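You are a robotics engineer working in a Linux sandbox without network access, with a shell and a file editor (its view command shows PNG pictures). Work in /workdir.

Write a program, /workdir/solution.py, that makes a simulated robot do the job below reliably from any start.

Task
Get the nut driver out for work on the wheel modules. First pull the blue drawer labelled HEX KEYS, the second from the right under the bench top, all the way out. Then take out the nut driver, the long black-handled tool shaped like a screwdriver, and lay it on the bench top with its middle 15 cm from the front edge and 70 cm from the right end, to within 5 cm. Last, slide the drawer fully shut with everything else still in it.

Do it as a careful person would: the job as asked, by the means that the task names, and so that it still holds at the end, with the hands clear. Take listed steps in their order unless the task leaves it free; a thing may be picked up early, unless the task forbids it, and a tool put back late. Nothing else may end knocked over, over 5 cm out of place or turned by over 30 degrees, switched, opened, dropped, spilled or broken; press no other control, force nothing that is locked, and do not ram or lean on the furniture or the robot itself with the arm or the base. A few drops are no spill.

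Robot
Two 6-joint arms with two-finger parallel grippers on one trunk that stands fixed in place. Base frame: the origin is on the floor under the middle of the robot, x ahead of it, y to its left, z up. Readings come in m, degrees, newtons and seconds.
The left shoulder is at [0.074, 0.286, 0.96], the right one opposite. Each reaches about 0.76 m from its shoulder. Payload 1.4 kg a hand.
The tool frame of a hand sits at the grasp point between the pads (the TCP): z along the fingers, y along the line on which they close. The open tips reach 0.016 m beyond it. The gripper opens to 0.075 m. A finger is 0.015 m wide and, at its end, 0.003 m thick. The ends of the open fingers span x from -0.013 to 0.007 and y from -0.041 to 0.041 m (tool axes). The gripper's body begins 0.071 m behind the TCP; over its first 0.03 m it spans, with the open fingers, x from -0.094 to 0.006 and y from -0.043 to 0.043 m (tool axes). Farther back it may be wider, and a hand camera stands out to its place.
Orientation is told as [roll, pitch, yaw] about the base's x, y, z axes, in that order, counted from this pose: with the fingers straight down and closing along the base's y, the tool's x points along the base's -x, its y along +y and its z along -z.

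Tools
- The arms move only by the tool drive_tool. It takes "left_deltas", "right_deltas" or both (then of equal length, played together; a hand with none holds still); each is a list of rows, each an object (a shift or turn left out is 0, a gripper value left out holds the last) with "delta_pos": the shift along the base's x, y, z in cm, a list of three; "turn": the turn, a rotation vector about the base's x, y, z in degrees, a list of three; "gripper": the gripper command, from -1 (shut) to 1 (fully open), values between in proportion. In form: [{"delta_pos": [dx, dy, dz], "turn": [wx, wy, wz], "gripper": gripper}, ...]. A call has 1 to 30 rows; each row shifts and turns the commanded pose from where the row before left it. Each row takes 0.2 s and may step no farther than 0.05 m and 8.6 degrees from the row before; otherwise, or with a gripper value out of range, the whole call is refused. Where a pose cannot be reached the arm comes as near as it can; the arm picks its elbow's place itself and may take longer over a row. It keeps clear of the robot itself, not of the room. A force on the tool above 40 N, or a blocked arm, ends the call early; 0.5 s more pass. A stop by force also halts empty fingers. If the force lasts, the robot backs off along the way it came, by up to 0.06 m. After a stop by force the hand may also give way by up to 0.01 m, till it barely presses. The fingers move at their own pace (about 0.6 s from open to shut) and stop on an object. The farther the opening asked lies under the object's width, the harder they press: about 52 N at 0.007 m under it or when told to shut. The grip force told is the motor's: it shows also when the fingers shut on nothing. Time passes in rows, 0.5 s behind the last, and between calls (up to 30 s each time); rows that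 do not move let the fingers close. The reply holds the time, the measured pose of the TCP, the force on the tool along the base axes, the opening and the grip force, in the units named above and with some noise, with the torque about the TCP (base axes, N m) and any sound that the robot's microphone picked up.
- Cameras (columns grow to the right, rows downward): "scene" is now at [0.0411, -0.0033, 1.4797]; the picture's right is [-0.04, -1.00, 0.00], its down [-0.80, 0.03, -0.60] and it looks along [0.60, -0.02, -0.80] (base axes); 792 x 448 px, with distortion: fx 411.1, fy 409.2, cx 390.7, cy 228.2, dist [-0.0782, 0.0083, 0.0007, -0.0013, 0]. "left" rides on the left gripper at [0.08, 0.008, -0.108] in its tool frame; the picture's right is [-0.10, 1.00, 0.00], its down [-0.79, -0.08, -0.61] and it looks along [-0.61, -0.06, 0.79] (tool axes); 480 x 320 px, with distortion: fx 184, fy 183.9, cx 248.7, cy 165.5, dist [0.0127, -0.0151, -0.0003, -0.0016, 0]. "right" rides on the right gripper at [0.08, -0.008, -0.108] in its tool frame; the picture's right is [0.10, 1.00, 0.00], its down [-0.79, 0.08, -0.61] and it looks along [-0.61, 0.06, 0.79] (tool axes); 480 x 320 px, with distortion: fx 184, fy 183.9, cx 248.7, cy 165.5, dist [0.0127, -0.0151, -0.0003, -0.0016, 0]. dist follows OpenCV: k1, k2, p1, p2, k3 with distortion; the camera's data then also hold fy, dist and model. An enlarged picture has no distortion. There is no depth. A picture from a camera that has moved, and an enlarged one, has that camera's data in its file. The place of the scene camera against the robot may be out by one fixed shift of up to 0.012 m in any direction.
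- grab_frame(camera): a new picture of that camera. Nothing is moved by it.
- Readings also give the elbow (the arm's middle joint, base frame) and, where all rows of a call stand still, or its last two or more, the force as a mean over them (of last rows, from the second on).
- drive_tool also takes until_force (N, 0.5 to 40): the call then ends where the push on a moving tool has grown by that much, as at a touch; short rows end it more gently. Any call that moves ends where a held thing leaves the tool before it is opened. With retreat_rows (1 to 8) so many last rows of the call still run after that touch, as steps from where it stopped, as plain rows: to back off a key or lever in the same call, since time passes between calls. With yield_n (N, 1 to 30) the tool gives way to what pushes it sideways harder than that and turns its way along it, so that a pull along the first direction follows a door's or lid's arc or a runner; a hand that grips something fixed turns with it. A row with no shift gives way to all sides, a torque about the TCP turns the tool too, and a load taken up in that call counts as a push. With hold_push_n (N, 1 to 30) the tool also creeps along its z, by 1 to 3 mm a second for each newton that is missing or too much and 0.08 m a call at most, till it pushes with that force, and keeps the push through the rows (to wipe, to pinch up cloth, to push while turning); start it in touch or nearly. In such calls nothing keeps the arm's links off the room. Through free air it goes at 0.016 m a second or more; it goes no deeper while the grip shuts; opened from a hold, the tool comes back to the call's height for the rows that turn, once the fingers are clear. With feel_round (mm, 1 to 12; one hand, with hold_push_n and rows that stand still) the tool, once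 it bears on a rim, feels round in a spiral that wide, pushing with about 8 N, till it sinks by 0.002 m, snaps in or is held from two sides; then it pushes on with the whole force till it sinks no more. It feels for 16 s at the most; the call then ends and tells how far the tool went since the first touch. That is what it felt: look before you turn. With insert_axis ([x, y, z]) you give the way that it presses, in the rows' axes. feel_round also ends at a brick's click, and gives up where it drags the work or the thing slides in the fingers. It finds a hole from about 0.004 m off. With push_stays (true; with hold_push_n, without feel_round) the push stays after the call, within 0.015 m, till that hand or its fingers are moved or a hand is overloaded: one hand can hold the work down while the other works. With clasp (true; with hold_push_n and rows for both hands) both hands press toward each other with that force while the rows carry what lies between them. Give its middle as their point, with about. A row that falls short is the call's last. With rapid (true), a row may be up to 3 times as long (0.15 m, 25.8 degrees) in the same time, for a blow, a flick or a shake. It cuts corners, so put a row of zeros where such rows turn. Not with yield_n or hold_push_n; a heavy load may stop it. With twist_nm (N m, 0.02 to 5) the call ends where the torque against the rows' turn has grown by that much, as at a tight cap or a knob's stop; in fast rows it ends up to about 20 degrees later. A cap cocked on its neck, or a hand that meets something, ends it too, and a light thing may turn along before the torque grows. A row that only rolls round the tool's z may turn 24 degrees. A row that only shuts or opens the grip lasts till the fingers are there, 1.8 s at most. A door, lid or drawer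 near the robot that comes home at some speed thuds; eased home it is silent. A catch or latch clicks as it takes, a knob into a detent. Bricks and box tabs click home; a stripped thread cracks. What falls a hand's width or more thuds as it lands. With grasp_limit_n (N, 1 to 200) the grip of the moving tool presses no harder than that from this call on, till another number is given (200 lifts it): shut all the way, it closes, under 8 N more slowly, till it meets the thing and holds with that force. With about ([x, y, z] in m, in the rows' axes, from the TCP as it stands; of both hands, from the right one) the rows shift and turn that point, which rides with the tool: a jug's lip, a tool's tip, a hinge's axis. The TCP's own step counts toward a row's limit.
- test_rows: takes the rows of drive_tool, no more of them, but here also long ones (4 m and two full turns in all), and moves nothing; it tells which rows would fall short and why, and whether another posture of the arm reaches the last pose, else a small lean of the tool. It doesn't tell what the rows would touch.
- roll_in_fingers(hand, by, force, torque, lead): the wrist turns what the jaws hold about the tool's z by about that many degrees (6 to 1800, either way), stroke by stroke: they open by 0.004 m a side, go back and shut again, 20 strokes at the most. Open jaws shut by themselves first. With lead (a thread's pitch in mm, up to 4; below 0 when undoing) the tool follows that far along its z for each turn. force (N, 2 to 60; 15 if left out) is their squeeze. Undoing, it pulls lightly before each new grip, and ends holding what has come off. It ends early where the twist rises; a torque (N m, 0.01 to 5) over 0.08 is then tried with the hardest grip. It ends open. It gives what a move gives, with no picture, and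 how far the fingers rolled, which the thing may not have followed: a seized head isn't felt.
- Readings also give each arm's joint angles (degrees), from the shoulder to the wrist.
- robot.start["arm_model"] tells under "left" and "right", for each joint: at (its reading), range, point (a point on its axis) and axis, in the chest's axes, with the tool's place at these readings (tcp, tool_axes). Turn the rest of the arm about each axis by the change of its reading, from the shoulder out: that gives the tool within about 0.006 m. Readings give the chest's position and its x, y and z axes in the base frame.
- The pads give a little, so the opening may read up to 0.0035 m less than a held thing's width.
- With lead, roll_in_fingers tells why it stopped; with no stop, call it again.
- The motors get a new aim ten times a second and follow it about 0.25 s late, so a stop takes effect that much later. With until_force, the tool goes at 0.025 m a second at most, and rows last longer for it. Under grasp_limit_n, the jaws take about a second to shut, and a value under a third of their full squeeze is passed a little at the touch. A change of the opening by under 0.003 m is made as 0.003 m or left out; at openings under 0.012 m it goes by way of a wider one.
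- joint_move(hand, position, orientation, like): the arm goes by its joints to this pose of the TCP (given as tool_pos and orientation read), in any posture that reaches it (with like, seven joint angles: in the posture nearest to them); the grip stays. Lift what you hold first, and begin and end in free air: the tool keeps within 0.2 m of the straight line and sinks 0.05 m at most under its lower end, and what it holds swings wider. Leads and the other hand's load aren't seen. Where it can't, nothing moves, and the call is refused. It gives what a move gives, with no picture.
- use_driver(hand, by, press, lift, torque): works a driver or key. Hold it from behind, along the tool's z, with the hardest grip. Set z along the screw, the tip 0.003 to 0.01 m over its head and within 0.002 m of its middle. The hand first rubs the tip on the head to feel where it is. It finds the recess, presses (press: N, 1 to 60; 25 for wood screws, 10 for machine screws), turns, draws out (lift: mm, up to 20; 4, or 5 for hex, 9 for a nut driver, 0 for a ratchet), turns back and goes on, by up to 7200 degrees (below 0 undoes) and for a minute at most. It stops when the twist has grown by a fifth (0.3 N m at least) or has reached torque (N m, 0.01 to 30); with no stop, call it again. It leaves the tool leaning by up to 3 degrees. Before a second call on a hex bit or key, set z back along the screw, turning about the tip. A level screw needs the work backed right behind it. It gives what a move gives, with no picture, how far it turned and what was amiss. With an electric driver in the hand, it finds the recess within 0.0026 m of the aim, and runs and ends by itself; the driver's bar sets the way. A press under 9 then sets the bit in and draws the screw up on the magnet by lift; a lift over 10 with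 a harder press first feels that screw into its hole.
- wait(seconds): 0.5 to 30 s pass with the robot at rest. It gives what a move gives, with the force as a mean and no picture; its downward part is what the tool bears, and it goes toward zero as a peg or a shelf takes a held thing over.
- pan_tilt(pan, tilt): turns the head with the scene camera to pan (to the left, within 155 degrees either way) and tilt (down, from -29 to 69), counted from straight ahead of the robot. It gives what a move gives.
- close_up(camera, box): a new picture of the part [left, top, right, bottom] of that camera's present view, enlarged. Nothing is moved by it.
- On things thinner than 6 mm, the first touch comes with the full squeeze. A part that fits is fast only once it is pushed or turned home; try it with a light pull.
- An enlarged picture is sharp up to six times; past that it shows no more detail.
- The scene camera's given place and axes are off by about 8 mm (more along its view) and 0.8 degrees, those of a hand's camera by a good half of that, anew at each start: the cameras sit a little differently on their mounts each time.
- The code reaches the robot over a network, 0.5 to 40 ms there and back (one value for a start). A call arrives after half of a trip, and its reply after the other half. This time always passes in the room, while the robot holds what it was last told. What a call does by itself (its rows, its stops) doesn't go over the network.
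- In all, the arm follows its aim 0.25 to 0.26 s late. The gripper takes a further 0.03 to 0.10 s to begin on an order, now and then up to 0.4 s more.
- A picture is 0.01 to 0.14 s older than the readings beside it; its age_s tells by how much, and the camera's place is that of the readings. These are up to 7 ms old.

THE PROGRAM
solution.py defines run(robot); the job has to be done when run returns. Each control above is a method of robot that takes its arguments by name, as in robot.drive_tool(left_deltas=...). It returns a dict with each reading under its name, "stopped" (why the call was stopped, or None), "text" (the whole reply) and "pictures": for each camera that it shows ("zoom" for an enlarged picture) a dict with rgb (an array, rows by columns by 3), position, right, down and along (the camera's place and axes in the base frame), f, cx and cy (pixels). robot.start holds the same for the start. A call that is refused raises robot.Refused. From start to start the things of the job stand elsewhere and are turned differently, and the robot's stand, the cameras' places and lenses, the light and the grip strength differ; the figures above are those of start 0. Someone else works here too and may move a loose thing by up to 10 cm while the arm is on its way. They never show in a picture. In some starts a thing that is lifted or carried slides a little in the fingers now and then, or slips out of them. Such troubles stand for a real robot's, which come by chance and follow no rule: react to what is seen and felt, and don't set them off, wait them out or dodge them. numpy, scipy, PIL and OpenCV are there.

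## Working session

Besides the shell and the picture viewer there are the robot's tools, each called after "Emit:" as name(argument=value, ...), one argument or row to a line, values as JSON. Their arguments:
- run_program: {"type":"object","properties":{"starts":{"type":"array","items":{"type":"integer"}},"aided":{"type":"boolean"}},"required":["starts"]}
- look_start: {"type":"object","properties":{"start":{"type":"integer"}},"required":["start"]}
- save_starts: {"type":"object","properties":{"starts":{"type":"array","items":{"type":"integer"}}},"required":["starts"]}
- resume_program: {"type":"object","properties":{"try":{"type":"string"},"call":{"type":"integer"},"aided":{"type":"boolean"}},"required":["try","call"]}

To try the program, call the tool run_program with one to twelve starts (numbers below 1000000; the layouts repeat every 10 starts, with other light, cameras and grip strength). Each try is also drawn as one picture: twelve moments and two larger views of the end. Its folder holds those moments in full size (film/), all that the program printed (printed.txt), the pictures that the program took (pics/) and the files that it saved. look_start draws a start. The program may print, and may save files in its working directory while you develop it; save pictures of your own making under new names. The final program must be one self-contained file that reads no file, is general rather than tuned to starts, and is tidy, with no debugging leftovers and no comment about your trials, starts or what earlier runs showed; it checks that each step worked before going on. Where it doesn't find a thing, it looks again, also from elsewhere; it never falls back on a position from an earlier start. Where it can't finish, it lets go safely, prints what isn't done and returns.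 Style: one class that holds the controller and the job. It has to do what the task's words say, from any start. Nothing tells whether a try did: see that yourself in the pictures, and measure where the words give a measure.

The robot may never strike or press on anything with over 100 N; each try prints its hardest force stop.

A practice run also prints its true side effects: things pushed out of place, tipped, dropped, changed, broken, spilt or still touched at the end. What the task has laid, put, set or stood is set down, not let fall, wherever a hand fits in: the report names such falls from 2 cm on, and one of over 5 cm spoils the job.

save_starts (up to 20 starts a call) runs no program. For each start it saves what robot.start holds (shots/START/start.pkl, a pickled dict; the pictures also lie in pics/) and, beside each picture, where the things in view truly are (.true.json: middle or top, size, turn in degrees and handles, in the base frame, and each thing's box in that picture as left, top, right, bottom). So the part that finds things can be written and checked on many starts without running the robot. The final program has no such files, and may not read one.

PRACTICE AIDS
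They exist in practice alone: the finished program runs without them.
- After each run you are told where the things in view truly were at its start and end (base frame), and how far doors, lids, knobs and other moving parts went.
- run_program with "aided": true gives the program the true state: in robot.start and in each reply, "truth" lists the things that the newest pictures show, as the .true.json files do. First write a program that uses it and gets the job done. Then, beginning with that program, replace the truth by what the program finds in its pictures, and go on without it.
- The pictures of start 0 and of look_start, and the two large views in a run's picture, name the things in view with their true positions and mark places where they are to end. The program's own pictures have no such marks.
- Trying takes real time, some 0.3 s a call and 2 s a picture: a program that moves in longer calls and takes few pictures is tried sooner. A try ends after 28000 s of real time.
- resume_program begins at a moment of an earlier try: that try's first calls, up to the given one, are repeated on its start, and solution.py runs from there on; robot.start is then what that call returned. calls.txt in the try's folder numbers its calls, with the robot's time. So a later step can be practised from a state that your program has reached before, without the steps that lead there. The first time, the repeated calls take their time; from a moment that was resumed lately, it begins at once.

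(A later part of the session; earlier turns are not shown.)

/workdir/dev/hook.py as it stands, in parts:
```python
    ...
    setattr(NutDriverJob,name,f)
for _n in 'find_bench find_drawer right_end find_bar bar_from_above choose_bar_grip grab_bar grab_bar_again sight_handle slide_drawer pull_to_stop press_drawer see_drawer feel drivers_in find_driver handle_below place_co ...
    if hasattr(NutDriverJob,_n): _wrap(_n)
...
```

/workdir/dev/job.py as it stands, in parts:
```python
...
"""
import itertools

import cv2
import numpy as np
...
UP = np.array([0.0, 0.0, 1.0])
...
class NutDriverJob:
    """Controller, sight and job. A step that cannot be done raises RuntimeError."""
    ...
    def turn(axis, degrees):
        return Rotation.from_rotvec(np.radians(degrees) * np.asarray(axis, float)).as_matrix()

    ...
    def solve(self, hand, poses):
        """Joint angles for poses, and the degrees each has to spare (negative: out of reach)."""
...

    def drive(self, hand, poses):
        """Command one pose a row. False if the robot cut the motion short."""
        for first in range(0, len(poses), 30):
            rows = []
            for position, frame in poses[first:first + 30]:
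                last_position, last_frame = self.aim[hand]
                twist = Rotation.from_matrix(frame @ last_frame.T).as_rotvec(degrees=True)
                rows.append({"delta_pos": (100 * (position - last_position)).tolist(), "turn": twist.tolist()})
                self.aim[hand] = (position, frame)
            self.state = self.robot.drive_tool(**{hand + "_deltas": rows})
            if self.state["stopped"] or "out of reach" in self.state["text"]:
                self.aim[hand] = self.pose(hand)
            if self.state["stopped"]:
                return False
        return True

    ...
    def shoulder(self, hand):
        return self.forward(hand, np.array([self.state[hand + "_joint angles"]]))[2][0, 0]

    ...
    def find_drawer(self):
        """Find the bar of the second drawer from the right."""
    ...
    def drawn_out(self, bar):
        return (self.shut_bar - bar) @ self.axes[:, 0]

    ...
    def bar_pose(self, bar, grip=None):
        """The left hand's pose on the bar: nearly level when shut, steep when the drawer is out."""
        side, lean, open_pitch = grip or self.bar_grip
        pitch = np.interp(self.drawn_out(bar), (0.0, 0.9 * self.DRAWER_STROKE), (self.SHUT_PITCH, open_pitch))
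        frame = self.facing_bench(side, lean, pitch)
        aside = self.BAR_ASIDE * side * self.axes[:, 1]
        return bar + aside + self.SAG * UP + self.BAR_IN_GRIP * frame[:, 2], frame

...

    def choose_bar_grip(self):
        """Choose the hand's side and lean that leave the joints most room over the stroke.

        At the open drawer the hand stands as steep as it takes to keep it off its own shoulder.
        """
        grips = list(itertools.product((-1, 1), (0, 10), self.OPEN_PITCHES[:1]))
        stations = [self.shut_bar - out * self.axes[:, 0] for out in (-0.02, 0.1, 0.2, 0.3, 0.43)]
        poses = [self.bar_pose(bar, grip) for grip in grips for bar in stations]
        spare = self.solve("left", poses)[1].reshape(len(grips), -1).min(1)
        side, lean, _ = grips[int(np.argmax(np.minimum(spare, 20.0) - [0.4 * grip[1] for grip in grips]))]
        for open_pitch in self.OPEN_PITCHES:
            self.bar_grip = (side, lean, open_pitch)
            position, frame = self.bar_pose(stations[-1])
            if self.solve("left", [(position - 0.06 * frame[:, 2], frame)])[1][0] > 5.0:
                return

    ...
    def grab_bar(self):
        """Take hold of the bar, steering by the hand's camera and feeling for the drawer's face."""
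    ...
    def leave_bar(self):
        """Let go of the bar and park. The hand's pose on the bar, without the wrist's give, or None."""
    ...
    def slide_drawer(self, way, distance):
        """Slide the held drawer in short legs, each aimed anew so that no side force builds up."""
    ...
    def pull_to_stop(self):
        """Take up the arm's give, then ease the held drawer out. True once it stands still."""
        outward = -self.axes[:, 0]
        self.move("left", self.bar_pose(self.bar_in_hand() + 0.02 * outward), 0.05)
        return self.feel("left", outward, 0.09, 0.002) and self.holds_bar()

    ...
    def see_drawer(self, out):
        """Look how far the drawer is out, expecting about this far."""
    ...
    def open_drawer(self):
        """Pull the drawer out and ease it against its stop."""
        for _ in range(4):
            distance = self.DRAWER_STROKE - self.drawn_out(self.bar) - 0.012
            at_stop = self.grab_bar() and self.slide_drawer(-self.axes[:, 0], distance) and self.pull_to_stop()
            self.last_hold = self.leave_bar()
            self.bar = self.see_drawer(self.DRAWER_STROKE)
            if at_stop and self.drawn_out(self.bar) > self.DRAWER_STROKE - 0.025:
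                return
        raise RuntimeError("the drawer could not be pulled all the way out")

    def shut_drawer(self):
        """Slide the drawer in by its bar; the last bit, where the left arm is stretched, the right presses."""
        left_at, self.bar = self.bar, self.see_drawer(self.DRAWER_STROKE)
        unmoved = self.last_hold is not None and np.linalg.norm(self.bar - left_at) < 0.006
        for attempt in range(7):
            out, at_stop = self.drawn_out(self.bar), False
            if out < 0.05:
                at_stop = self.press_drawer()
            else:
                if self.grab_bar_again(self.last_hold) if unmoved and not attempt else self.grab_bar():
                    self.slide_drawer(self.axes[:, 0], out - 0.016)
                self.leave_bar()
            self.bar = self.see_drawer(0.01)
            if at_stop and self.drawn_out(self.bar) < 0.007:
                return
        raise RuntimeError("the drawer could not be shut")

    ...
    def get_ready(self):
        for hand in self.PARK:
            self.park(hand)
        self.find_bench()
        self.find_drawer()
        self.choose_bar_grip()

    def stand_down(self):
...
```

```bash
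cd /workdir && cp dev/job_v040.py solution.py; python3 dev/feels.py grab '042' | sed 's/np.float64//g'; awk '/^\.+grab_bar\(/{p=1} p{print} /open_drawer/{exit}' runs/042_start127/log.txt | grep -v truth | cut -c1-170 | head -50; grep -E '^grip|^eye' runs/042_start127/log.txt
```

```text
042_start114 n 42 minfree 1.69 tr [1.58 0.68 0.53 0.38] push [ 8. 18. 15. 24.] roll [(70.9), (71.2), (71.5)]
042_start118 n 21 minfree 1.73 tr [ 1.13  1.32  0.75 -0.04] push [ 5.  7. 10. 15.] roll [(70.7), (70.7), (70.7)]
042_start120 n 14 minfree 1.37 tr [1.45 1.14 1.26 0.5 ] push [13. 12. 17.  9.] roll [(71.0), (71.1), (71.1)]
042_start123 n 24 minfree 1.84 tr [1.09 1.24 1.05 0.98] push [ 9.  1. 11. 10.] roll [(70.9), (70.8), (70.8)]
042_start127 n 26 minfree 1.13 tr [1.17 0.79 0.94 0.11] push [ 8.  8. 10. 20.] roll [(70.8), (70.7), (70.9)]
042_start128 n 14 minfree 1.88 tr [ 0.94  1.09  0.87 -0.11] push [ 7.  7.  9. 15.] roll [(70.8), (70.8), (70.5)]
.grab_bar() -> True  [#43 0.4s]
      #44 t51.1 l n7 [0.517, -0.1075, 0.7319] [59.1, -1.4, -136.2] F [10.1, -8.9, -2.4] g 0.0138 q [ 45  67   0  93 -39  89 -89]
      #45 t53.1 l n7 [0.4648, -0.0542, 0.7314] [48.7, -2.2, -135.5] F [9.4, -8.8, -6.2] g 0.013 q [ 45  55   0 111 -34  88 -88]
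      #46 t55.1 l n7 [0.414, -0.0016, 0.7314] [38.7, -1.4, -135.3] F [11.0, -7.6, -13.1] g 0.012 q [ 46  45   0 124 -27  89 -89]
      #47 t57.0 l n7 [0.3629, 0.0504, 0.7316] [28.6, -1.2, -135.5] F [11.0, -7.1, -16.5] g 0.0118 q [ 45  36   0 134 -19  89 -90]
      #48 t59.0 l n7 [0.3054, 0.1083, 0.7315] [22.7, -1.3, -135.5] F [11.6, -6.1, -21.4] g 0.0118 q [ 46  27   0 149 -19  89 -90]
.slide_drawer([-0.69   0.724 -0.   ],0.388) -> True  [#48 0.1s]
      #49 t59.8 l n1 [0.3042, 0.1094, 0.7313] [22.7, -1.3, -135.5] F [12.6, -4.8, -17.5] g 0.0118 q [ 46  27   0 150 -19  89 -90]
      #50 t60.7 l n2 [0.303, 0.1103, 0.7313] [22.7, -1.3, -135.5] F [11.9, -6.5, -20.6] g 0.0118 q [ 46  27   0 150 -20  89 -90]
      #51 t61.6 l n2 [0.3018, 0.1117, 0.7313] [22.8, -1.2, -135.5] F [12.4, -4.9, -21.4] g 0.0118 q [ 46  27   0 150 -20  89 -90]
      #52 t62.6 l n2 [0.3007, 0.113, 0.731] [22.8, -1.2, -135.5] F [11.9, -5.3, -20.0] g 0.0118 q [ 46  27   0 151 -20  89 -90]
      #53 t63.5 l n2 [0.2982, 0.115, 0.7315] [22.6, -1.2, -135.5] F [12.4, -4.2, -23.0] g 0.0118 q [ 46  26   0 152 -20  89 -89]
      #54 t64.5 l n2 [0.2974, 0.1163, 0.7313] [22.6, -1.2, -135.5] F [12.2, -4.4, -22.2] g 0.0118 q [ 46  26   0 152 -20  89 -90]
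      #55 t65.4 l n2 [0.2955, 0.1178, 0.7314] [22.4, -1.2, -135.5] F [13.2, -5.4, -21.5] g 0.0118 q [ 46  26   0 152 -21  89 -89]
      #56 t66.3 l n2 [0.2938, 0.1195, 0.7313] [22.4, -1.1, -135.5] F [12.5, -5.7, -22.4] g 0.0118 q [ 46  26   0 153 -21  89 -89]
      #57 t67.3 l n2 [0.2929, 0.1207, 0.7309] [22.3, -1.1, -135.5] F [12.5, -4.9, -21.6] g 0.0118 q [ 46  26   0 153 -21  89 -89]
      #58 t68.2 l n2 [0.2919, 0.1217, 0.7309] [22.4, -1.1, -135.5] F [13.3, -5.3, -21.5] g 0.0118 q [ 46  26   0 153 -21  89 -89]
      #59 t69.2 l n2 [0.2897, 0.1237, 0.7309] [22.2, -1.1, -135.5] F [12.4, -5.1, -22.3] g 0.0118 q [ 46  25   0 154 -22  89 -89]
      #60 t70.1 l n2 [0.2883, 0.1252, 0.7309] [22.2, -1.1, -135.4] F [12.4, -5.2, -22.0] g 0.0118 q [ 46  25   0 154 -22  89 -89]
      #61 t71.1 l n2 [0.2873, 0.1263, 0.7306] [22.1, -1.1, -135.4] F [12.4, -4.7, -23.1] g 0.0118 q [ 46  25   0 155 -22  89 -89]
      #62 t72.0 l n2 [0.2873, 0.1263, 0.7306] [22.1, -1.1, -135.4] F [12.8, -6.4, -23.1] g 0.0118 q [ 46  25   0 155 -22  89 -89]
      #63 t72.9 l n2 [0.2873, 0.1263, 0.7307] [22.1, -1.1, -135.4] F [12.3, -4.2, -22.1] g 0.0118 q [ 46  25   0 155 -22  89 -89]
..feel(left,[-0.69   0.724 -0.   ],0.090,0.002) -> True  [#63 0.1s]
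.pull_to_stop() -> True  [#63 0.1s]
      #64 t74.3 l n4 [0.2891, 0.1249, 0.7312] [22.0, -0.9, -135.0] F [4.5, 2.0, -4.1] g 0.0118 q [ 46  25   0 154 -21  90 -89]
      #65 t75.7 l n1 [0.2892, 0.1252, 0.731] [21.9, -0.9, -135.0] F [0.5, 0.7, 0.4] g 0.0398 q [ 46  25   0 154 -21  90 -89]
      #66 t77.4 l n6 [0.2742, 0.1374, 0.7917] [18.4, -0.5, -135.9] F [0.6, 1.5, -2.4] g 0.0398 q [ 46   4   0 153   4  90 -89]
      #67 t79.9 l n9 [0.2762, 0.1345, 0.9534] [18.4, -0.6, -136.4] F [0.5, 1.1, -2.1] g 0.0398 q [ 46 -17   0 128  51  90 -90]
      #68 t86.4 l n29 [0.2216, 0.4452, 1.018] [10.8, -11.3, -1.7] F [0.5, -1.9, -3.9] g 0.0398 q [-34 -18   0 111  72  92 -34]
.park(left) -> None  [#68 0.3s]
      #70 close_up {'camera': 'scene', 'box': [306, 143, 475, 312]}
...find_bar({pic},[0.323 0.151 0.724],0.040,0.050) -> [0.33  0.147 0.725]  [#70 0.1s]
..bar_from_above([0.323 0.151 0.724],0.040,0.050) -> [0.33  0.147 0.724]  [#70 0.2s]
.see_drawer(0.400) -> [0.33  0.147 0.724]  [#70 0.2s]
out 0.39191825079510145
open_drawer() -> None  [#70 1.1s]
eye [0. 0. 0.] corner [-0.043 -0.761  0.   ] yaw -46.40539208457201 goal [ 0.567 -0.387  0.875]
eye [0.    0.    0.011] corner [-0.044 -0.773  0.   ] yaw -46.40539208457201 goal [ 0.567 -0.399  0.875]
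grip (-1, 0, 71)
```

```bash
cd /workdir && cat dev/probe.py; grep -h -E '!!' runs/0[234]*/log.txt | grep -v 'force on the tool passed' | sed -E 's/#[0-9]+//; s/[0-9]+\.?[0-9]*/N/g' | sort | uniq -c | sort -rn | head -12 | cut -c1-330; for f in runs/03[789]*/log.txt runs/04*/log.txt; do echo "$f $(grep -m1 '^grip' $f) $(grep -B2 -m1 'pull_to_stop' $f | head -1 | cut -c20-140)"; done | cut -c6-
```

```text
def run(robot):
    s = robot.start
    for h in ("left", "right"):
        print(h, *[s[h + k] for k in ("_tool_pos", "_orientation", "_contact_force", "_finger_gap", "_joint angles")])
    std = ('time:', 'left_', 'right_', 'chest ', 'head pan', 'left joints allow', 'right joints allow')
    print([l[:300] for l in s["text"].split("\n") if not l.startswith(std)])
    for cam in ("left", "right", "scene"):
        r = robot.grab_frame(camera=cam)
        print(cam, [(t["centre"], t["yaw"], t["tilt"], t.get("handles")) for t in r.get("truth", []) if t["name"] == "nut driver"])
     12   !!  left hand out of reach, approached as far as the arm can: row N (row N: the arm would meet the robot's body; short by N m and N degrees) 
      5   !!  heard: thud 
      3   !!  stopped in row N (right hand): the held thing left the tool; the commanded pose is now the measured one | stopped
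037_start104/log.txt grip (-1, 0, 71) n2 [0.3301, 0.1847, 0.7072] [27.6, -3.1, -134.1] F [18.5, -13.8, -12.6] g 0.0115 q [  25   35    0  157  -38   78 -106]
037_start109/log.txt grip (-1, 0, 71)  n2 [0.2866, 0.1336, 0.7262] [30.2, 0.2, -137.1] F [9.2, -6.0, -10.4] g 0.0119 q [ 45  31   0 163 -44  89 -92]
037_start111/log.txt grip (1, 10, 68) 2 [0.3448, 0.1981, 0.717] [-28.7, -7.2, 47.5] F [14.7, -16.7, -15.7] g 0.0115 q [  7  33   0 150 -31  79  55]
037_start112/log.txt grip (1, 0, 68) 2 [0.3464, 0.2684, 0.7243] [-31.7, 2.1, 47.6] F [11.3, -17.1, -7.9] g 0.0118 q [-14  35   0 143 -15  63  38]
037_start114/log.txt grip (-1, 0, 71) n2 [0.3339, 0.1851, 0.7032] [27.0, -4.6, -134.9] F [16.2, -12.7, -17.0] g 0.011 q [  23   36    0  156  -35   76 -108]
037_start116/log.txt grip (-1, 0, 71) 2 [0.3232, 0.1797, 0.7226] [26.8, -5.0, -132.7] F [17.1, -13.3, -22.3] g 0.0116 q [  26   29    0  158  -31   78 -103]
037_start118/log.txt grip (-1, 0, 71) 2 [0.3239, 0.18, 0.7429] [32.4, -4.1, -132.7] F [16.2, -12.2, -26.8] g 0.012 q [  26   24    0  163  -38   78 -102]
037_start47/log.txt grip (1, 10, 68) 2 [0.3442, 0.1961, 0.7233] [-28.5, -8.4, 49.5] F [12.5, -16.1, -18.4] g 0.0119 q [  8  31   0 152 -31  82  58]
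038_start104/log.txt grip (-1, 0, 71) 2 [0.3379, 0.1904, 0.7029] [22.7, -1.6, -133.6] F [10.8, -11.2, -12.5] g 0.0109 q [  25   35    0  153  -28   81 -107]
038_start107/log.txt grip (1, 10, 68) 2 [0.3506, 0.2012, 0.7257] [-25.8, -8.8, 47.4] F [9.9, -9.8, -13.1] g 0.0124 q [  8  30   0 148 -24  82  55]
038_start109/log.txt grip (-1, 0, 71) 2 [0.2866, 0.1336, 0.7257] [22.8, -0.9, -137.5] F [16.2, -9.7, -29.8] g 0.0119 q [ 44  27   0 157 -26  88 -93]
038_start114/log.txt grip (-1, 0, 71) 2 [0.3341, 0.1869, 0.7042] [22.4, -2.0, -133.8] F [12.2, -10.8, -14.4] g 0.011 q [  26   34    0  153  -28   81 -106]
038_start118/log.txt grip (-1, 0, 71) 2 [0.3225, 0.1784, 0.7442] [24.5, -2.1, -132.2] F [14.9, -10.5, -29.5] g 0.012 q [  29   21    0  157  -21   83 -101]
038_start47/log.txt grip (-1, 0, 71) 2 [0.2925, 0.1396, 0.7237] [22.5, -0.1, -134.8] F [14.2, -8.6, -20.2] g 0.0114 q [ 43  27   0 156 -26  89 -92]
039_start105/log.txt grip (1, 0, 68) 2 [0.3478, 0.2716, 0.7231] [-26.5, 1.4, 47.0] F [10.8, -12.1, -10.0] g 0.0117 q [-12  34   0 140  -9  68  38]
039_start109/log.txt grip (1, 10, 68) 2 [0.3364, 0.1899, 0.7215] [-25.7, -8.9, 47.0] F [13.9, -14.3, -20.3] g 0.0116 q [ 11  30   0 151 -27  84  58]
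039_start47/log.txt grip (1, 10, 68) 2 [0.3471, 0.1968, 0.7235] [-25.8, -8.8, 49.1] F [12.5, -12.3, -16.5] g 0.0119 q [  9  30   0 149 -26  84  58]
041_start120/log.txt grip (-1, 10, 68) 2 [0.3507, 0.1364, 0.7295] [26.8, 7.0, -130.6] F [16.8, -7.6, -23.3] g 0.012 q [ 40  32   0 148 -28  96 -94]
041_start128/log.txt grip (-1, 0, 68) 2 [0.3357, 0.1814, 0.727] [34.1, -2.1, -131.7] F [11.8, -11.5, -11.4] g 0.0103 q [  25   33    0  162  -48   79 -102]
042_start114/log.txt grip (-1, 0, 71)  n2 [0.33, 0.1861, 0.7082] [21.5, -2.1, -133.9] F [13.3, -11.3, -15.8] g 0.0113 q [  26   32    0  153  -25   82 -106]
042_start118/log.txt grip (-1, 0, 71) 2 [0.3263, 0.1772, 0.745] [23.3, -1.6, -131.8] F [12.8, -9.1, -26.0] g 0.012 q [  30   21    0  155  -18   84 -100]
042_start120/log.txt grip (-1, 10, 68) 2 [0.3589, 0.146, 0.7314] [26.5, 6.6, -130.9] F [13.6, -7.1, -18.8] g 0.012 q [ 37  32   0 148 -27  94 -97]
042_start123/log.txt grip (-1, 0, 68) 2 [0.3546, 0.1397, 0.7301] [25.5, -0.4, -136.7] F [16.6, -10.1, -27.3] g 0.0118 q [  33   30    0  147  -22   84 -102]
042_start127/log.txt grip (-1, 0, 71) 2 [0.2873, 0.1263, 0.7307] [22.1, -1.1, -135.4] F [12.3, -4.2, -22.1] g 0.0118 q [ 46  25   0 155 -22  89 -89]
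042_start128/log.txt grip (-1, 0, 68) 2 [0.3175, 0.1694, 0.7407] [26.1, -2.7, -132.6] F [14.6, -10.5, -30.9] g 0.012 q [ 31  22   0 158 -26  83 -99]
```

```bash
cd /workdir && cat > dev/probe2.py <<'E'

def run(robot):
    j=NutDriverJob(robot); j.get_ready()
    out=open('probe.txt','w')
    def rows(poses):
        last=j.aim['left']; R=[]
        for p,f in poses:
            R.append({"delta_pos":(100*(p-last[0])).tolist(),"turn":Rotation.from_matrix(f@last[1].T).as_rotvec(degrees=True).tolist()}); last=(p,f)
        return R
    print(j.bar_grip,j.shut_bar,file=out)
    first=True
    for grip in itertools.product((-1,1),(-10,0,10,20),(68,74)):
        outs=[0.2,0.3,0.36,0.38,0.39,0.40,0.41,0.42,0.43,0.44,0.45,0.46,0.48,0.5]
        poses=[j.bar_pose(j.shut_bar-o*j.axes[:,0],grip) for o in outs]
        st=[j.bar_pose(j.shut_bar-o*j.axes[:,0],grip) for o in (-0.02,0.1,0.2,0.3,0.43)]
        r=robot.test_rows(left_deltas=rows(poses))
        if first: print(list(r.keys()),r['text'],file=out); first=False
        print(grip,np.round(j.solve('left',st)[1]),' '.join(l for l in r['text'].split('\n') if not l.startswith(('time:','left_','right_','chest ','head pan')))[:330],file=out)
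E
cat dev/job.py dev/probe2.py > solution.py
```

```text
(no output)
```

Emit:
run_program(
  starts=[127],
  aided=true,
)

```text
start 127: the program ran to its end; ended at 13 s after 26 calls; force stops 0; side effects: none; picture: runs/043_start127/film.png
truly, at the start (base frame, m): hex key drawer middle [0.778, -0.29, 0.71], slid to 0.0 (shut 0.0, open 0.4); workbench right end top [0.389, -0.629, 0.86], turned -135.0 degrees; flanged bearing middle [0.446, -0.7, 0.864], turned -55.0 degrees; flanged bearing middle [0.424, -0.742, 0.864], turned -35.0 degrees; spur gear middle [0.513, -0.654, 0.866], turned 173.0 degrees; wiring drawer middle [0.4, -0.668, 0.71], slid to 0.0 (shut 0.0, open 0.4); square tube middle [0.375, -0.848, 0.873], turned -133.0 degrees; big spur gear middle [0.594, -0.601, 0.866], turned 9.0 degrees; wash tub middle [0.516, -0.792, 0.895], turned -135.0 degrees
truly, at the end (base frame, m): hex key drawer middle [0.778, -0.29, 0.71], slid to 0.0 (shut 0.0, open 0.4); workbench right end top [0.389, -0.629, 0.86], turned -135.0 degrees; flanged bearing middle [0.446, -0.7, 0.864], turned -55.0 degrees; flanged bearing middle [0.424, -0.742, 0.864], turned -35.0 degrees; spur gear middle [0.513, -0.654, 0.866], turned 173.0 degrees; wiring drawer middle [0.4, -0.668, 0.71], slid to 0.0 (shut 0.0, open 0.4); big spur gear middle [0.594, -0.601, 0.866], turned 9.0 degrees; square tube middle [0.375, -0.848, 0.873], turned -133.0 degrees; wash tub middle [0.516, -0.792, 0.895], turned -135.0 degrees
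truly, parts that move: hex key drawer slides from 0 (shut) to 400 (open) mm: 0 at the start, 0 to 0 on the way, 0 at the end; wiring drawer slides from 0 (shut) to 400 (open) mm: 0 at the start, 0 to 0 on the way, 0 at the end
```

```bash
cd /workdir && cp dev/job_v040.py solution.py; cut -c1-420 runs/043_start127/probe.txt
```

```text
(-1, 0, 71) [ 0.59885442 -0.13876026  0.724     ]
['stopped', 'text', 'left hand would fall short', 'truth', 'pictures'] left hand would fall short: row 12, 13, 14 (row 12: the arm would meet the robot's body; short by 0.012 m and 0.0 degrees; no clear posture reaches the last pose from here)
(-1, -10, 68) [16. 25. 23. 21.  8.] left hand would fall short: row 12, 13, 14 (row 12: the arm would meet the robot's body; short by 0.012 m and 0.0 degrees; no clear posture reaches the last pose from here)
(-1, -10, 74) [16. 25. 23. 21. 13.] left hand would fall short: row 10, 11, 12, 13, 14 (row 10: the arm would meet the robot's body; short by 0.004 m and 0.0 degrees; no clear posture reaches the last pose from here)
(-1, 0, 68) [13. 27. 27. 26.  7.] left hand would fall short: row 12, 13, 14 (row 12: the arm would meet the robot's body; short by 0.012 m and 0.0 degrees; no clear posture reaches the last pose from here)
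(-1, 0, 74) [13. 27. 26. 26. 12.] left hand would fall short: row 12, 13, 14 (row 12: the arm would meet the robot's body; short by 0.013 m and 0.0 degrees; no clear posture reaches the last pose from here)
(-1, 10, 68) [ 5. 29. 29. 30.  8.] left hand would fall short: row 10, 11, 12, 13, 14 (row 10: the arm would meet the robot's body; short by 0.005 m and 0.0 degrees; no clear posture reaches the last pose from here)
(-1, 10, 74) [ 5. 29. 30. 30. 13.] left hand would fall short: row 12, 13, 14 (row 12: the arm would meet the robot's body; short by 0.01 m and 0.0 degrees; no clear posture reaches the last pose from here)
(-1, 20, 68) [-21.  31.  32.  34.  11.] left hand would fall short: row 7, 8, 9, 10, 11, 12, 13, 14 (row 7: the arm would meet the robot's body; short by 0.006 m and 0.0 degrees; no clear posture reaches the last pose from here)
(-1, 20, 74) [-21.  31.  32.  34.  16.] left hand would fall short: row 9, 10, 11, 12, 13, 14 (row 9: the arm would meet the robot's body; short by 0.009 m and 0.0 degrees; no clear posture reaches the last pose from here)
(1, -10, 68) [-43.  41.  49.  49.  29.] every row is in reach
(1, -10, 74) [-43.  42.  49.  53.  33.] every row is in reach
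(1, 0, 68) [-12.  39.  45.  42.  21.] left hand would fall short: row 14 (row 14: the arm would meet the robot's body; short by 0.004 m and 0.0 degrees; no clear posture reaches the last pose from here; it does with the tool turned by [-10.0, 10.0, -6.0] degrees about the base axes)
(1, 0, 74) [-12.  39.  46.  47.  26.] every row is in reach
(1, 10, 68) [ 5. 37. 42. 37. 15.] left hand would fall short: row 14 (row 14: the arm would meet the robot's body; short by 0.017 m and 0.0 degrees; no clear posture reaches the last pose from here; it does with the tool turned by [-10.0, 10.0, -6.0] degrees about the base axes)
(1, 10, 74) [ 5. 37. 43. 42. 20.] left hand would fall short: row 14 (row 14: the arm would meet the robot's body; short by 0.008 m and 0.0 degrees; no clear posture reaches the last pose from here; it does with the tool turned by [-10.0, 10.0, -4.0] degrees about the base axes)
(1, 20, 68) [11. 35. 39. 34. 10.] left hand would fall short: row 13, 14 (row 13: the arm would meet the robot's body; short by 0.005 m and 0.0 degrees; no clear posture reaches the last pose from here; it does with the tool turned by [0.0, 15.0, -1.0] degrees about the base axes)
(1, 20, 74) [11. 35. 40. 38. 15.] left hand would fall short: row 14 (row 14: the arm would meet the robot's body; short by 0.018 m and 0.0 degrees; no clear posture reaches the last pose from here; it does with the tool turned by [-10.0, 10.0, -4.0] degrees about the base axes)
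```

```bash
cd /workdir && cmp solution.py dev/job_v040.py && cat > dev/probe2.py <<'E'

import re
def run(robot):
    j=NutDriverJob(robot); j.get_ready()
    out=open('probe.txt','w')
    def rows(poses):
        last=j.aim['left']; R=[]
        for p,f in poses:
            R.append({"delta_pos":(100*(p-last[0])).tolist(),"turn":Rotation.from_matrix(f@last[1].T).as_rotvec(degrees=True).tolist()}); last=(p,f)
        return R
    j.axes=j.turn(UP,-45.0)
    shown=False
    for name,mid in (('far',(0.849,-0.29)),('mid',(0.814,-0.255)),('near',(0.778,-0.29)),('nearleft',(0.778,-0.219))):
        j.shut_bar=np.array([mid[0]-0.177,mid[1]+0.177,0.724]); print(name,j.shut_bar,file=out)
        for side,lean in itertools.product((-1,1),(0,10,20)):
            line=''
            for pitch in (68,74):
                grip=(side,lean,pitch)
                outs=[0.2,0.3]+list(np.arange(0.38,0.545,0.01))
                r=robot.test_rows(left_deltas=rows([j.bar_pose(j.shut_bar-o*j.axes[:,0],grip) for o in outs]))
                v=r.get('left hand would fall short')
                if v and not shown: print(repr(v),r['stopped'],file=out); shown=True
                lim=outs[int(re.search(r'\d+',v)[0])-1] if v else 0.55
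                why=re.search(r'\(row \d+: ([^;]*)',v)[1][-14:] if v else ''
                sp=j.solve('left',[j.bar_pose(j.shut_bar-o*j.axes[:,0],grip) for o in (-0.02,0.43)])[1]
                line+='  p%d spare %4.0f %4.0f limit %.2f %-14s'%(pitch,*sp,lim,why)
            print(' ',side,lean,line,file=out)
E
cat dev/job.py dev/probe2.py > solution.py
```

```text
(no output)
```

Emit:
run_program(
  starts=[123],
  aided=true,
)

```text
start 123: the program ran to its end; ended at 26 s after 64 calls; force stops 0; side effects: none; picture: runs/044_start123/film.png
truly, at the start (base frame, m): hex key drawer middle [0.849, -0.29, 0.71], slid to 0.0 (shut 0.0, open 0.4); workbench right end top [0.46, -0.629, 0.86], turned -135.0 degrees
truly, at the end (base frame, m): hex key drawer middle [0.849, -0.29, 0.71], slid to 0.0 (shut 0.0, open 0.4); workbench right end top [0.46, -0.629, 0.86], turned -135.0 degrees; flanged bearing middle [0.516, -0.7, 0.864], turned -55.0 degrees; flanged bearing middle [0.495, -0.742, 0.864], turned -35.0 degrees; spur gear middle [0.583, -0.654, 0.866], turned 173.0 degrees; wiring drawer middle [0.471, -0.668, 0.71], slid to 0.0 (shut 0.0, open 0.4); square tube middle [0.446, -0.848, 0.873], turned -133.0 degrees
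truly, parts that move: hex key drawer slides from 0 (shut) to 400 (open) mm: 0 at the start, 0 to 0 on the way, 0 at the end; wiring drawer slides from 0 (shut) to 400 (open) mm: 0 at the start, 0 to 0 on the way, 0 at the end
```

```bash
cd /workdir && cp dev/job_v040.py solution.py; cut -c1-260 $(ls -d runs/*_start123 | tail -1)/probe.txt
```

```text
far [ 0.672 -0.113  0.724]
  -1 0   p68 spare  -25   13 limit 0.55                 p74 spare  -25   14 limit 0.55               
"row 19 (row 19: the arm would meet the robot's body; short by 0.011 m and 0.0 degrees; no clear posture reaches the last pose from here; it does with the tool turned by [10.0, 11.0, 2.0] degrees about the base axes)" None
  -1 10   p68 spare  -51   16 limit 0.54 e robot's body  p74 spare  -51   19 limit 0.55               
  -1 20   p68 spare  -44   17 limit 0.51 e robot's body  p74 spare  -44   22 limit 0.52 e robot's body
  1 0   p68 spare  -59   37 limit 0.55                 p74 spare  -59   42 limit 0.55               
  1 10   p68 spare  -59   30 limit 0.55                 p74 spare  -59   35 limit 0.55               
  1 20   p68 spare  -43   24 limit 0.55                 p74 spare  -43   29 limit 0.55               
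mid [ 0.637 -0.078  0.724]
  -1 0   p68 spare   20    6 limit 0.50 e robot's body  p74 spare   20   10 limit 0.50 e robot's body
  -1 10   p68 spare   15    5 limit 0.49 e robot's body  p74 spare   15   10 limit 0.50 e robot's body
  -1 20   p68 spare    4    6 limit 0.46 e robot's body  p74 spare    4   10 limit 0.48 e robot's body
  1 0   p68 spare  -21   29 limit 0.54 e robot's body  p74 spare  -21   33 limit 0.55               
  1 10   p68 spare    4   21 limit 0.53 e robot's body  p74 spare    4   25 limit 0.54 e robot's body
  1 20   p68 spare   12   14 limit 0.53 e robot's body  p74 spare   12   19 limit 0.53 e robot's body
near [ 0.601 -0.113  0.724]
  -1 0   p68 spare   23    3 limit 0.45 e robot's body  p74 spare   23    9 limit 0.45 e robot's body
  -1 10   p68 spare   16    4 limit 0.44 e robot's body  p74 spare   16    9 limit 0.45 e robot's body
  -1 20   p68 spare    4    8 limit 0.41 e robot's body  p74 spare    4   12 limit 0.42 e robot's body
  1 0   p68 spare    6   19 limit 0.49 e robot's body  p74 spare    6   24 limit 0.50 e robot's body
  1 10   p68 spare   16   13 limit 0.48 e robot's body  p74 spare   16   17 limit 0.49 e robot's body
  1 20   p68 spare   20    8 limit 0.48 e robot's body  p74 spare   20   12 limit 0.48 e robot's body
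nearleft [ 0.601 -0.042  0.724]
  -1 0   p68 spare   25   -4 limit 0.45 e robot's body  p74 spare   25    0 limit 0.45 e robot's body
  -1 10   p68 spare   26   -6 limit 0.44 e robot's body  p74 spare   26   -2 limit 0.45 e robot's body
  -1 20   p68 spare   27   -5 limit 0.41 e robot's body  p74 spare   27   -1 limit 0.42 e robot's body
  1 0   p68 spare   26   22 limit 0.49 e robot's body  p74 spare   26   25 limit 0.50 e robot's body
  1 10   p68 spare   34   14 limit 0.48 e robot's body  p74 spare   34   17 limit 0.49 e robot's body
  1 20   p68 spare   34    6 limit 0.48 e robot's body  p74 spare   34   10 limit 0.48 e robot's body
```

```bash
cd /workdir && python3 - <<'E'
s=open('dev/job.py').read()
def rep(a,b):
    global s
    assert s.count(a)==1,(s.count(a),a)
    s=s.replace(a,b)
rep('import itertools\n','import itertools\nimport re\n')
rep('''    def drive(self, hand, poses):
        """Command one pose a row. False if the robot cut the motion short."""
        for first in range(0, len(poses), 30):
            rows = []
            for position, frame in poses[first:first + 30]:
                last_position, last_frame = self.aim[hand]
                twist = Rotation.from_matrix(frame @ last_frame.T).as_rotvec(degrees=True)
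                rows.append({"delta_pos": (100 * (position - last_position)).tolist(), "turn": twist.tolist()})
                self.aim[hand] = (position, frame)
            self.state = self.robot.drive_tool(**{hand + "_deltas": rows})
            if self.state["stopped"] or "out of reach" in self.state["text"]:
''','''    def rows(self, hand, poses):
        """The tool arguments that take the hand through these poses, one a row."""
        return {hand + "_deltas": [
            {"delta_pos": (100 * (position - last_position)).tolist(),
             "turn": Rotation.from_matrix(frame @ last_frame.T).as_rotvec(degrees=True).tolist()}
            for (last_position, last_frame), (position, frame) in zip([self.aim[hand], *poses], poses)]}

    def reached(self, hand, poses):
        """How many of these poses the hand would reach in turn before the robot holds it back."""
        short = re.search(r"fall short: row (\\d+)", self.robot.test_rows(**self.rows(hand, poses))["text"])
        return int(short[1]) - 1 if short else len(poses)

    def drive(self, hand, poses):
        """Command one pose a row. False if the robot cut the motion short."""
        for first in range(0, len(poses), 30):
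            batch = poses[first:first + 30]
            self.state = self.robot.drive_tool(**self.rows(hand, batch))
            self.aim[hand] = batch[-1]
            if self.state["stopped"] or "out of reach" in self.state["text"]:
''')
rep('''    def choose_bar_grip(self):
        """Choose the hand's side and lean that leave the joints most room over the stroke.

        At the open drawer the hand stands as steep as it takes to keep it off its own shoulder.
        """
        grips = list(itertools.product((-1, 1), (0, 10), self.OPEN_PITCHES[:1]))
        stations = [self.shut_bar - out * self.axes[:, 0] for out in (-0.02, 0.1, 0.2, 0.3, 0.43)]
        poses = [self.bar_pose(bar, grip) for grip in grips for bar in stations]
        spare = self.solve("left", poses)[1].reshape(len(grips), -1).min(1)
        side, lean, _ = grips[int(np.argmax(np.minimum(spare, 20.0) - [0.4 * grip[1] for grip in grips]))]
        for open_pitch in self.OPEN_PITCHES:
            self.bar_grip = (side, lean, open_pitch)
            position, frame = self.bar_pose(stations[-1])
''','''    def bar_poses(self, outs, grip):
        return [self.bar_pose(self.shut_bar - out * self.axes[:, 0], grip) for out in outs]

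    def choose_bar_grip(self, least_out):
        """Choose the hand's side and lean that leave the arm most room from there to the drawer's stop.

        The command runs ahead of the hand, so it needs room past the stop too. At the open drawer
        the hand stands as steep as it takes to keep it off its own shoulder.
        """
        stations = np.linspace(least_out - 0.02, self.DRAWER_STROKE + 0.03, 5)
        overruns = self.DRAWER_STROKE + np.linspace(0.0, 0.1, 11)
        merits = {}
        for grip in itertools.product((-1, 1), (0, 10), self.OPEN_PITCHES[:1]):
            spare = self.solve("left", self.bar_poses(stations, grip))[1].min()
            room = self.reached("left", self.bar_poses([0.2, 0.3, *overruns], grip))
            merits[grip] = min(spare, 20.0) + 5 * room - 0.4 * grip[1]
        side, lean, _ = max(merits, key=merits.get)
        for open_pitch in self.OPEN_PITCHES:
            self.bar_grip = (side, lean, open_pitch)
            position, frame = self.bar_poses(stations, self.bar_grip)[-1]
''')
rep('''        """Pull the drawer out and ease it against its stop."""
        for _ in range(4):
            distance = self.DRAWER_STROKE - self.drawn_out(self.bar) - 0.012
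            at_stop = self.grab_bar() and self.slide_drawer(-self.axes[:, 0], distance) and self.pull_to_stop()
            self.last_hold = self.leave_bar()
''','''        """Pull the drawer out and ease it against its stop."""
        outward, doubted = -self.axes[:, 0], False
        for _ in range(5):
            out = self.drawn_out(self.bar)
            self.choose_bar_grip(out)
            at_stop = (self.grab_bar() and self.slide_drawer(outward, self.DRAWER_STROKE - out - 0.012)
                       and self.pull_to_stop())
            position, frame = self.aim["left"]
            if at_stop and not doubted and not self.reached("left", [(position + 0.008 * outward, frame)]):
                at_stop, doubted = False, True  # it may be the arm that can go no farther
            self.last_hold = self.leave_bar()
''')
rep('''        left_at, self.bar = self.bar, self.see_drawer(self.DRAWER_STROKE)
        unmoved = self.last_hold is not None and np.linalg.norm(self.bar - left_at) < 0.006
''','''        left_at, pulled_with = self.bar, self.bar_grip
        self.bar = self.see_drawer(self.DRAWER_STROKE)
        self.choose_bar_grip(0.0)
        as_before = self.last_hold and self.bar_grip == pulled_with and np.linalg.norm(self.bar - left_at) < 0.006
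''')
rep('if unmoved and not attempt else','if as_before and not attempt else')
rep('''        self.find_drawer()
        self.choose_bar_grip()
''','''        self.find_drawer()
''')
open('dev/job.py','w').write(s)
E
python3 -c "import ast;ast.parse(open('/workdir/dev/job.py').read())"; awk 'length>118' dev/job.py
sed -i "s/ park'.split/ park reached'.split/" dev/hook.py; cat dev/job.py dev/hook.py > solution.py
```

```text
(no output)
```

Emit:
run_program(
  starts=[127,109,121,125,128,120],
  aided=true,
)

```text
start 127: the program ran to its end; ended at 250 s after 203 calls; force stops 0; side effects: none; picture: runs/045_start127/film.png
truly, at the start (base frame, m): hex key drawer middle [0.778, -0.29, 0.71], slid to 0.0 (shut 0.0, open 0.4); workbench right end top [0.389, -0.629, 0.86], turned -135.0 degrees; flanged bearing middle [0.446, -0.7, 0.864], turned -55.0 degrees; flanged bearing middle [0.424, -0.742, 0.864], turned -35.0 degrees; spur gear middle [0.513, -0.654, 0.866], turned 173.0 degrees; wiring drawer middle [0.4, -0.668, 0.71], slid to 0.0 (shut 0.0, open 0.4); square tube middle [0.375, -0.848, 0.873], turned -133.0 degrees; big spur gear middle [0.594, -0.601, 0.866], turned 9.0 degrees; wash tub middle [0.516, -0.792, 0.895], turned -135.0 degrees
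truly, at the end (base frame, m): hex key drawer middle [0.778, -0.29, 0.71], slid to -0.0 (shut 0.0, open 0.4); nut driver middle [0.563, -0.393, 0.875], turned -89.0 degrees; workbench right end top [0.389, -0.629, 0.86], turned -135.0 degrees; flanged bearing middle [0.446, -0.7, 0.864], turned -55.0 degrees; flanged bearing middle [0.424, -0.742, 0.864], turned -35.0 degrees; spur gear middle [0.513, -0.654, 0.866], turned 173.0 degrees; wiring drawer middle [0.4, -0.668, 0.71], slid to 0.0 (shut 0.0, open 0.4); big spur gear middle [0.594, -0.601, 0.866], turned 9.0 degrees; square tube middle [0.375, -0.848, 0.873], turned -133.0 degrees; wash tub middle [0.516, -0.792, 0.895], turned -135.0 degrees
truly, parts that move: hex key drawer slides from 0 (shut) to 400 (open) mm: 0 at the start, 0 to 400 on the way, -0 at the end; wiring drawer slides from 0 (shut) to 400 (open) mm: 0 at the start, 0 to 0 on the way, 0 at the end; module four wheel turns from 0 (shut) to 360 (open) degrees: -0 at the start, -0 to -0 on the way, -0 at the end; module four steering fork turns from 0 (shut) to 360 (open) degrees: 42 at the start, 42 to 42 on the way, 42 at the end
Done: the nut driver lies in its place and the drawer is shut.

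start 109: the program ran to its end; ended at 299 s after 249 calls; force stops 0; side effects: none; picture: runs/045_start109/film.png
truly, at the start (base frame, m): hex key drawer middle [0.778, -0.29, 0.71], slid to 0.0 (shut 0.0, open 0.4); workbench right end top [0.389, -0.629, 0.86], turned -135.0 degrees; insulating tape middle [0.453, -0.467, 0.698], turned -135.0 degrees
truly, at the end (base frame, m): hex key drawer middle [0.778, -0.29, 0.71], slid to -0.0 (shut 0.0, open 0.4); nut driver middle [0.574, -0.364, 0.873], turned 74.0 degrees; workbench right end top [0.389, -0.629, 0.86], turned -135.0 degrees; flanged bearing middle [0.446, -0.7, 0.864], turned -55.0 degrees; flanged bearing middle [0.424, -0.742, 0.864], turned -35.0 degrees; spur gear middle [0.513, -0.654, 0.866], turned 173.0 degrees; wiring drawer middle [0.4, -0.668, 0.71], slid to 0.0 (shut 0.0, open 0.4); big spur gear middle [0.594, -0.601, 0.866], turned 9.0 degrees; square tube middle [0.375, -0.848, 0.873], turned -133.0 degrees; wash tub middle [0.516, -0.792, 0.895], turned -135.0 degrees
truly, parts that move: hex key drawer slides from 0 (shut) to 400 (open) mm: 0 at the start, 0 to 400 on the way, -0 at the end; wiring drawer slides from 0 (shut) to 400 (open) mm: 0 at the start, 0 to 0 on the way, 0 at the end; module four wheel turns from 0 (shut) to 360 (open) degrees: -0 at the start, -0 to -0 on the way, -0 at the end; module four steering fork turns from 0 (shut) to 360 (open) degrees: 42 at the start, 42 to 42 on the way, 42 at the end
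Done: the nut driver lies in its place and the drawer is shut.

start 121: the program ran to its end; ended at 275 s after 229 calls; force stops 0; side effects: none; picture: runs/045_start121/film.png
truly, at the start (base frame, m): hex key drawer middle [0.778, -0.29, 0.71], slid to 0.0 (shut 0.0, open 0.4); workbench right end top [0.389, -0.629, 0.86], turned -135.0 degrees; flanged bearing middle [0.446, -0.7, 0.864], turned -55.0 degrees; flanged bearing middle [0.424, -0.742, 0.864], turned -35.0 degrees; spur gear middle [0.513, -0.654, 0.866], turned 173.0 degrees; wiring drawer middle [0.4, -0.668, 0.71], slid to 0.0 (shut 0.0, open 0.4); square tube middle [0.375, -0.848, 0.873], turned -133.0 degrees; big spur gear middle [0.594, -0.601, 0.866], turned 9.0 degrees; wash tub middle [0.516, -0.792, 0.895], turned -135.0 degrees
truly, at the end (base frame, m): hex key drawer middle [0.778, -0.29, 0.71], slid to -0.0 (shut 0.0, open 0.4); nut driver middle [0.582, -0.37, 0.875], turned 93.0 degrees; workbench right end top [0.389, -0.629, 0.86], turned -135.0 degrees; flanged bearing middle [0.446, -0.7, 0.864], turned -55.0 degrees; flanged bearing middle [0.424, -0.742, 0.864], turned -35.0 degrees; spur gear middle [0.513, -0.654, 0.866], turned 173.0 degrees; wiring drawer middle [0.4, -0.668, 0.71], slid to 0.0 (shut 0.0, open 0.4); big spur gear middle [0.594, -0.601, 0.866], turned 9.0 degrees; square tube middle [0.375, -0.848, 0.873], turned -133.0 degrees; wash tub middle [0.516, -0.792, 0.895], turned -135.0 degrees
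truly, parts that move: hex key drawer slides from 0 (shut) to 400 (open) mm: 0 at the start, 0 to 400 on the way, -0 at the end; wiring drawer slides from 0 (shut) to 400 (open) mm: 0 at the start, 0 to 0 on the way, 0 at the end; module four wheel turns from 0 (shut) to 360 (open) degrees: -0 at the start, -0 to -0 on the way, -0 at the end; module four steering fork turns from 0 (shut) to 360 (open) degrees: 42 at the start, 42 to 42 on the way, 42 at the end
Done: the nut driver lies in its place and the drawer is shut.

start 125: the program ran to its end; ended at 260 s after 213 calls; force stops 0; side effects: none; picture: runs/045_start125/film.png
truly, at the start (base frame, m): hex key drawer middle [0.778, -0.219, 0.71], slid to 0.0 (shut 0.0, open 0.4); workbench right end top [0.389, -0.559, 0.86], turned -135.0 degrees; flanged bearing middle [0.446, -0.629, 0.864], turned -55.0 degrees; flanged bearing middle [0.424, -0.672, 0.864], turned -35.0 degrees; spur gear middle [0.513, -0.583, 0.866], turned 173.0 degrees; square tube middle [0.375, -0.778, 0.873], turned -133.0 degrees; wiring drawer middle [0.4, -0.598, 0.71], slid to 0.0 (shut 0.0, open 0.4); big spur gear middle [0.594, -0.53, 0.866], turned 9.0 degrees; insulating tape middle [0.453, -0.396, 0.698], turned -135.0 degrees; wash tub middle [0.516, -0.721, 0.895], turned -135.0 degrees; grease brush middle [0.64, -0.584, 0.864], turned -132.0 degrees
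truly, at the end (base frame, m): hex key drawer middle [0.778, -0.219, 0.71], slid to -0.0 (shut 0.0, open 0.4); nut driver middle [0.585, -0.288, 0.875], turned -90.0 degrees; workbench right end top [0.389, -0.559, 0.86], turned -135.0 degrees; flanged bearing middle [0.446, -0.629, 0.864], turned -55.0 degrees; flanged bearing middle [0.424, -0.672, 0.864], turned -35.0 degrees; spur gear middle [0.513, -0.583, 0.866], turned 173.0 degrees; square tube middle [0.375, -0.778, 0.873], turned -133.0 degrees; wiring drawer middle [0.4, -0.598, 0.71], slid to 0.0 (shut 0.0, open 0.4); big spur gear middle [0.594, -0.53, 0.866], turned 9.0 degrees; wash tub middle [0.516, -0.721, 0.895], turned -135.0 degrees; grease brush middle [0.64, -0.584, 0.864], turned -132.0 degrees
truly, parts that move: hex key drawer slides from 0 (shut) to 400 (open) mm: 0 at the start, 0 to 400 on the way, -0 at the end; wiring drawer slides from 0 (shut) to 400 (open) mm: 0 at the start, 0 to 0 on the way, 0 at the end
Done: the nut driver lies in its place and the drawer is shut.

start 128: the program ran to its end; ended at 292 s after 219 calls; force stops 0; side effects: none; picture: runs/045_start128/film.png
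truly, at the start (base frame, m): hex key drawer middle [0.813, -0.255, 0.71], slid to 0.0 (shut 0.0, open 0.4); workbench right end top [0.424, -0.594, 0.86], turned -135.0 degrees
truly, at the end (base frame, m): hex key drawer middle [0.813, -0.255, 0.71], slid to -0.0 (shut 0.0, open 0.4); nut driver middle [0.607, -0.343, 0.875], turned 62.0 degrees; flanged bearing middle [0.481, -0.665, 0.864], turned -55.0 degrees; flanged bearing middle [0.46, -0.707, 0.864], turned -35.0 degrees; spur gear middle [0.548, -0.619, 0.866], turned 173.0 degrees; wiring drawer middle [0.435, -0.633, 0.71], slid to 0.0 (shut 0.0, open 0.4); square tube middle [0.41, -0.813, 0.873], turned -133.0 degrees; big spur gear middle [0.629, -0.566, 0.866], turned 9.0 degrees; wash tub middle [0.552, -0.757, 0.895], turned -135.0 degrees
truly, parts that move: hex key drawer slides from 0 (shut) to 400 (open) mm: 0 at the start, 0 to 400 on the way, -0 at the end; wiring drawer slides from 0 (shut) to 400 (open) mm: 0 at the start, 0 to 0 on the way, 0 at the end
Done: the nut driver lies in its place and the drawer is shut.

start 120: the program ran to its end; ended at 244 s after 185 calls; force stops 0; side effects: none; picture: runs/045_start120/film.png
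truly, at the start (base frame, m): hex key drawer middle [0.849, -0.29, 0.71], slid to 0.0 (shut 0.0, open 0.4); workbench right end top [0.46, -0.629, 0.86], turned -135.0 degrees; flanged bearing middle [0.516, -0.7, 0.864], turned -55.0 degrees; flanged bearing middle [0.495, -0.742, 0.864], turned -35.0 degrees; spur gear middle [0.583, -0.654, 0.866], turned 173.0 degrees; wiring drawer middle [0.471, -0.668, 0.71], slid to 0.0 (shut 0.0, open 0.4); square tube middle [0.446, -0.848, 0.873], turned -133.0 degrees
truly, at the end (base frame, m): hex key drawer middle [0.849, -0.29, 0.71], slid to -0.0 (shut 0.0, open 0.4); nut driver middle [0.636, -0.383, 0.875], turned -90.0 degrees; flanged bearing middle [0.516, -0.7, 0.864], turned -55.0 degrees; flanged bearing middle [0.495, -0.742, 0.864], turned -35.0 degrees; spur gear middle [0.583, -0.654, 0.866], turned 173.0 degrees; wiring drawer middle [0.471, -0.668, 0.71], slid to 0.0 (shut 0.0, open 0.4); square tube middle [0.446, -0.848, 0.873], turned -133.0 degrees
truly, parts that move: hex key drawer slides from 0 (shut) to 400 (open) mm: 0 at the start, 0 to 400 on the way, -0 at the end; wiring drawer slides from 0 (shut) to 400 (open) mm: 0 at the start, 0 to 0 on the way, 0 at the end
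Done: the nut driver lies in its place and the drawer is shut.
```

```bash
cd /workdir && cp dev/job_v040.py solution.py; R=$(ls runs | tail -1 | cut -c1-3); python3 dev/feels.py grab $R | sed 's/np.float64//g'; for f in runs/${R}_*/log.txt; do echo "$f $(grep '^grip' $f | tr '\n' ' ') room $(grep -E '^\.+reached' $f | sed -E 's/.*-> ([0-9]+).*/\1/' | tr '\n' ' ') | $(grep -E '^\.+(grab_bar|grab_bar_again|slide_drawer|pull_to_stop|press_drawer|fetch)\(' $f | sed -E 's/^\.+([a-z_]+).*-> (.).*/\1:\2/' | tr '\n' ' ')"; grep '!!' $f | cut -c1-170; done
```

```text
045_start109 n 30 minfree 1.64 tr [0.68 1.07 0.99 0.15] push [ 8.  7. 11. 17.] roll [(-71.1), (-71.1), (-71.3)]
045_start120 n 13 minfree 1.56 tr [0.8  1.34 0.8  1.41] push [ 9. 12. 10. 10.] roll [(71.2), (71.1), (71.1)]
045_start121 n 34 minfree 1.62 tr [0.71 1.17 1.13 0.26] push [14.  8.  9. 14.] roll [(-70.9), (-70.9), (-71.2)]
045_start125 n 28 minfree 1.73 tr [0.94 0.98 0.98 0.11] push [ 7.  7.  9. 13.] roll [(-70.7), (-70.7), (-70.8)]
045_start127 n 22 minfree 1.45 tr [1.26 1.07 1.07 0.23] push [ 7. 10. 13. 17.] roll [(-71.1), (-71.1), (-71.2)]
045_start128 n 15 minfree 1.69 tr [ 1.35  0.83  0.3  -0.  ] push [ 7.  7. 12. 15.] roll [(71.0), (70.7), (70.5)]
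runs/045_start109/log.txt grip (1, 10, 68) grip (1, 10, 68)  room 6 5 11 10 1 7 5 11 10  | grab_bar:T slide_drawer:T pull_to_stop:T fetch:F fetch:T grab_bar_again:T slide_drawer:T press_drawer:T 
  !! #114 heard: thud | stopped
  !! #114 stopped in row 21 (right hand): the held thing left the tool; the commanded pose is now the measured one | stopped
runs/045_start120/log.txt grip (-1, 10, 68) grip (-1, 10, 68)  room 13 13 13 13 1 13 13 13 13  | grab_bar:T slide_drawer:T pull_to_stop:T fetch:T grab_bar_again:T slide_drawer:T press_drawer:T 
  !! #167 heard: thud 
runs/045_start121/log.txt grip (1, 0, 68) grip (1, 0, 68)  room 7 6 11 10 1 7 6 12 11  | grab_bar:T slide_drawer:T pull_to_stop:T fetch:T grab_bar_again:T slide_drawer:T press_drawer:T 
runs/045_start125/log.txt grip (1, 0, 68) grip (1, 0, 68)  room 7 5 11 10 1 7 6 11 10  | grab_bar:T slide_drawer:T pull_to_stop:T fetch:T grab_bar_again:T slide_drawer:T press_drawer:T 
runs/045_start127/log.txt grip (1, 10, 68) grip (1, 10, 68)  room 8 6 12 11 1 8 7 13 11  | grab_bar:T slide_drawer:T pull_to_stop:T fetch:T grab_bar_again:T slide_drawer:T press_drawer:T 
runs/045_start128/log.txt grip (-1, 0, 68) grip (-1, 0, 68)  room 13 12 13 13 1 13 12 13 13  | grab_bar:T slide_drawer:T pull_to_stop:T fetch:F fetch:T grab_bar_again:T slide_drawer:T press_drawer:T 
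  !! #101 stopped in row 8 (right hand): the held thing left the tool; the commanded pose is now the measured one | stopped
```

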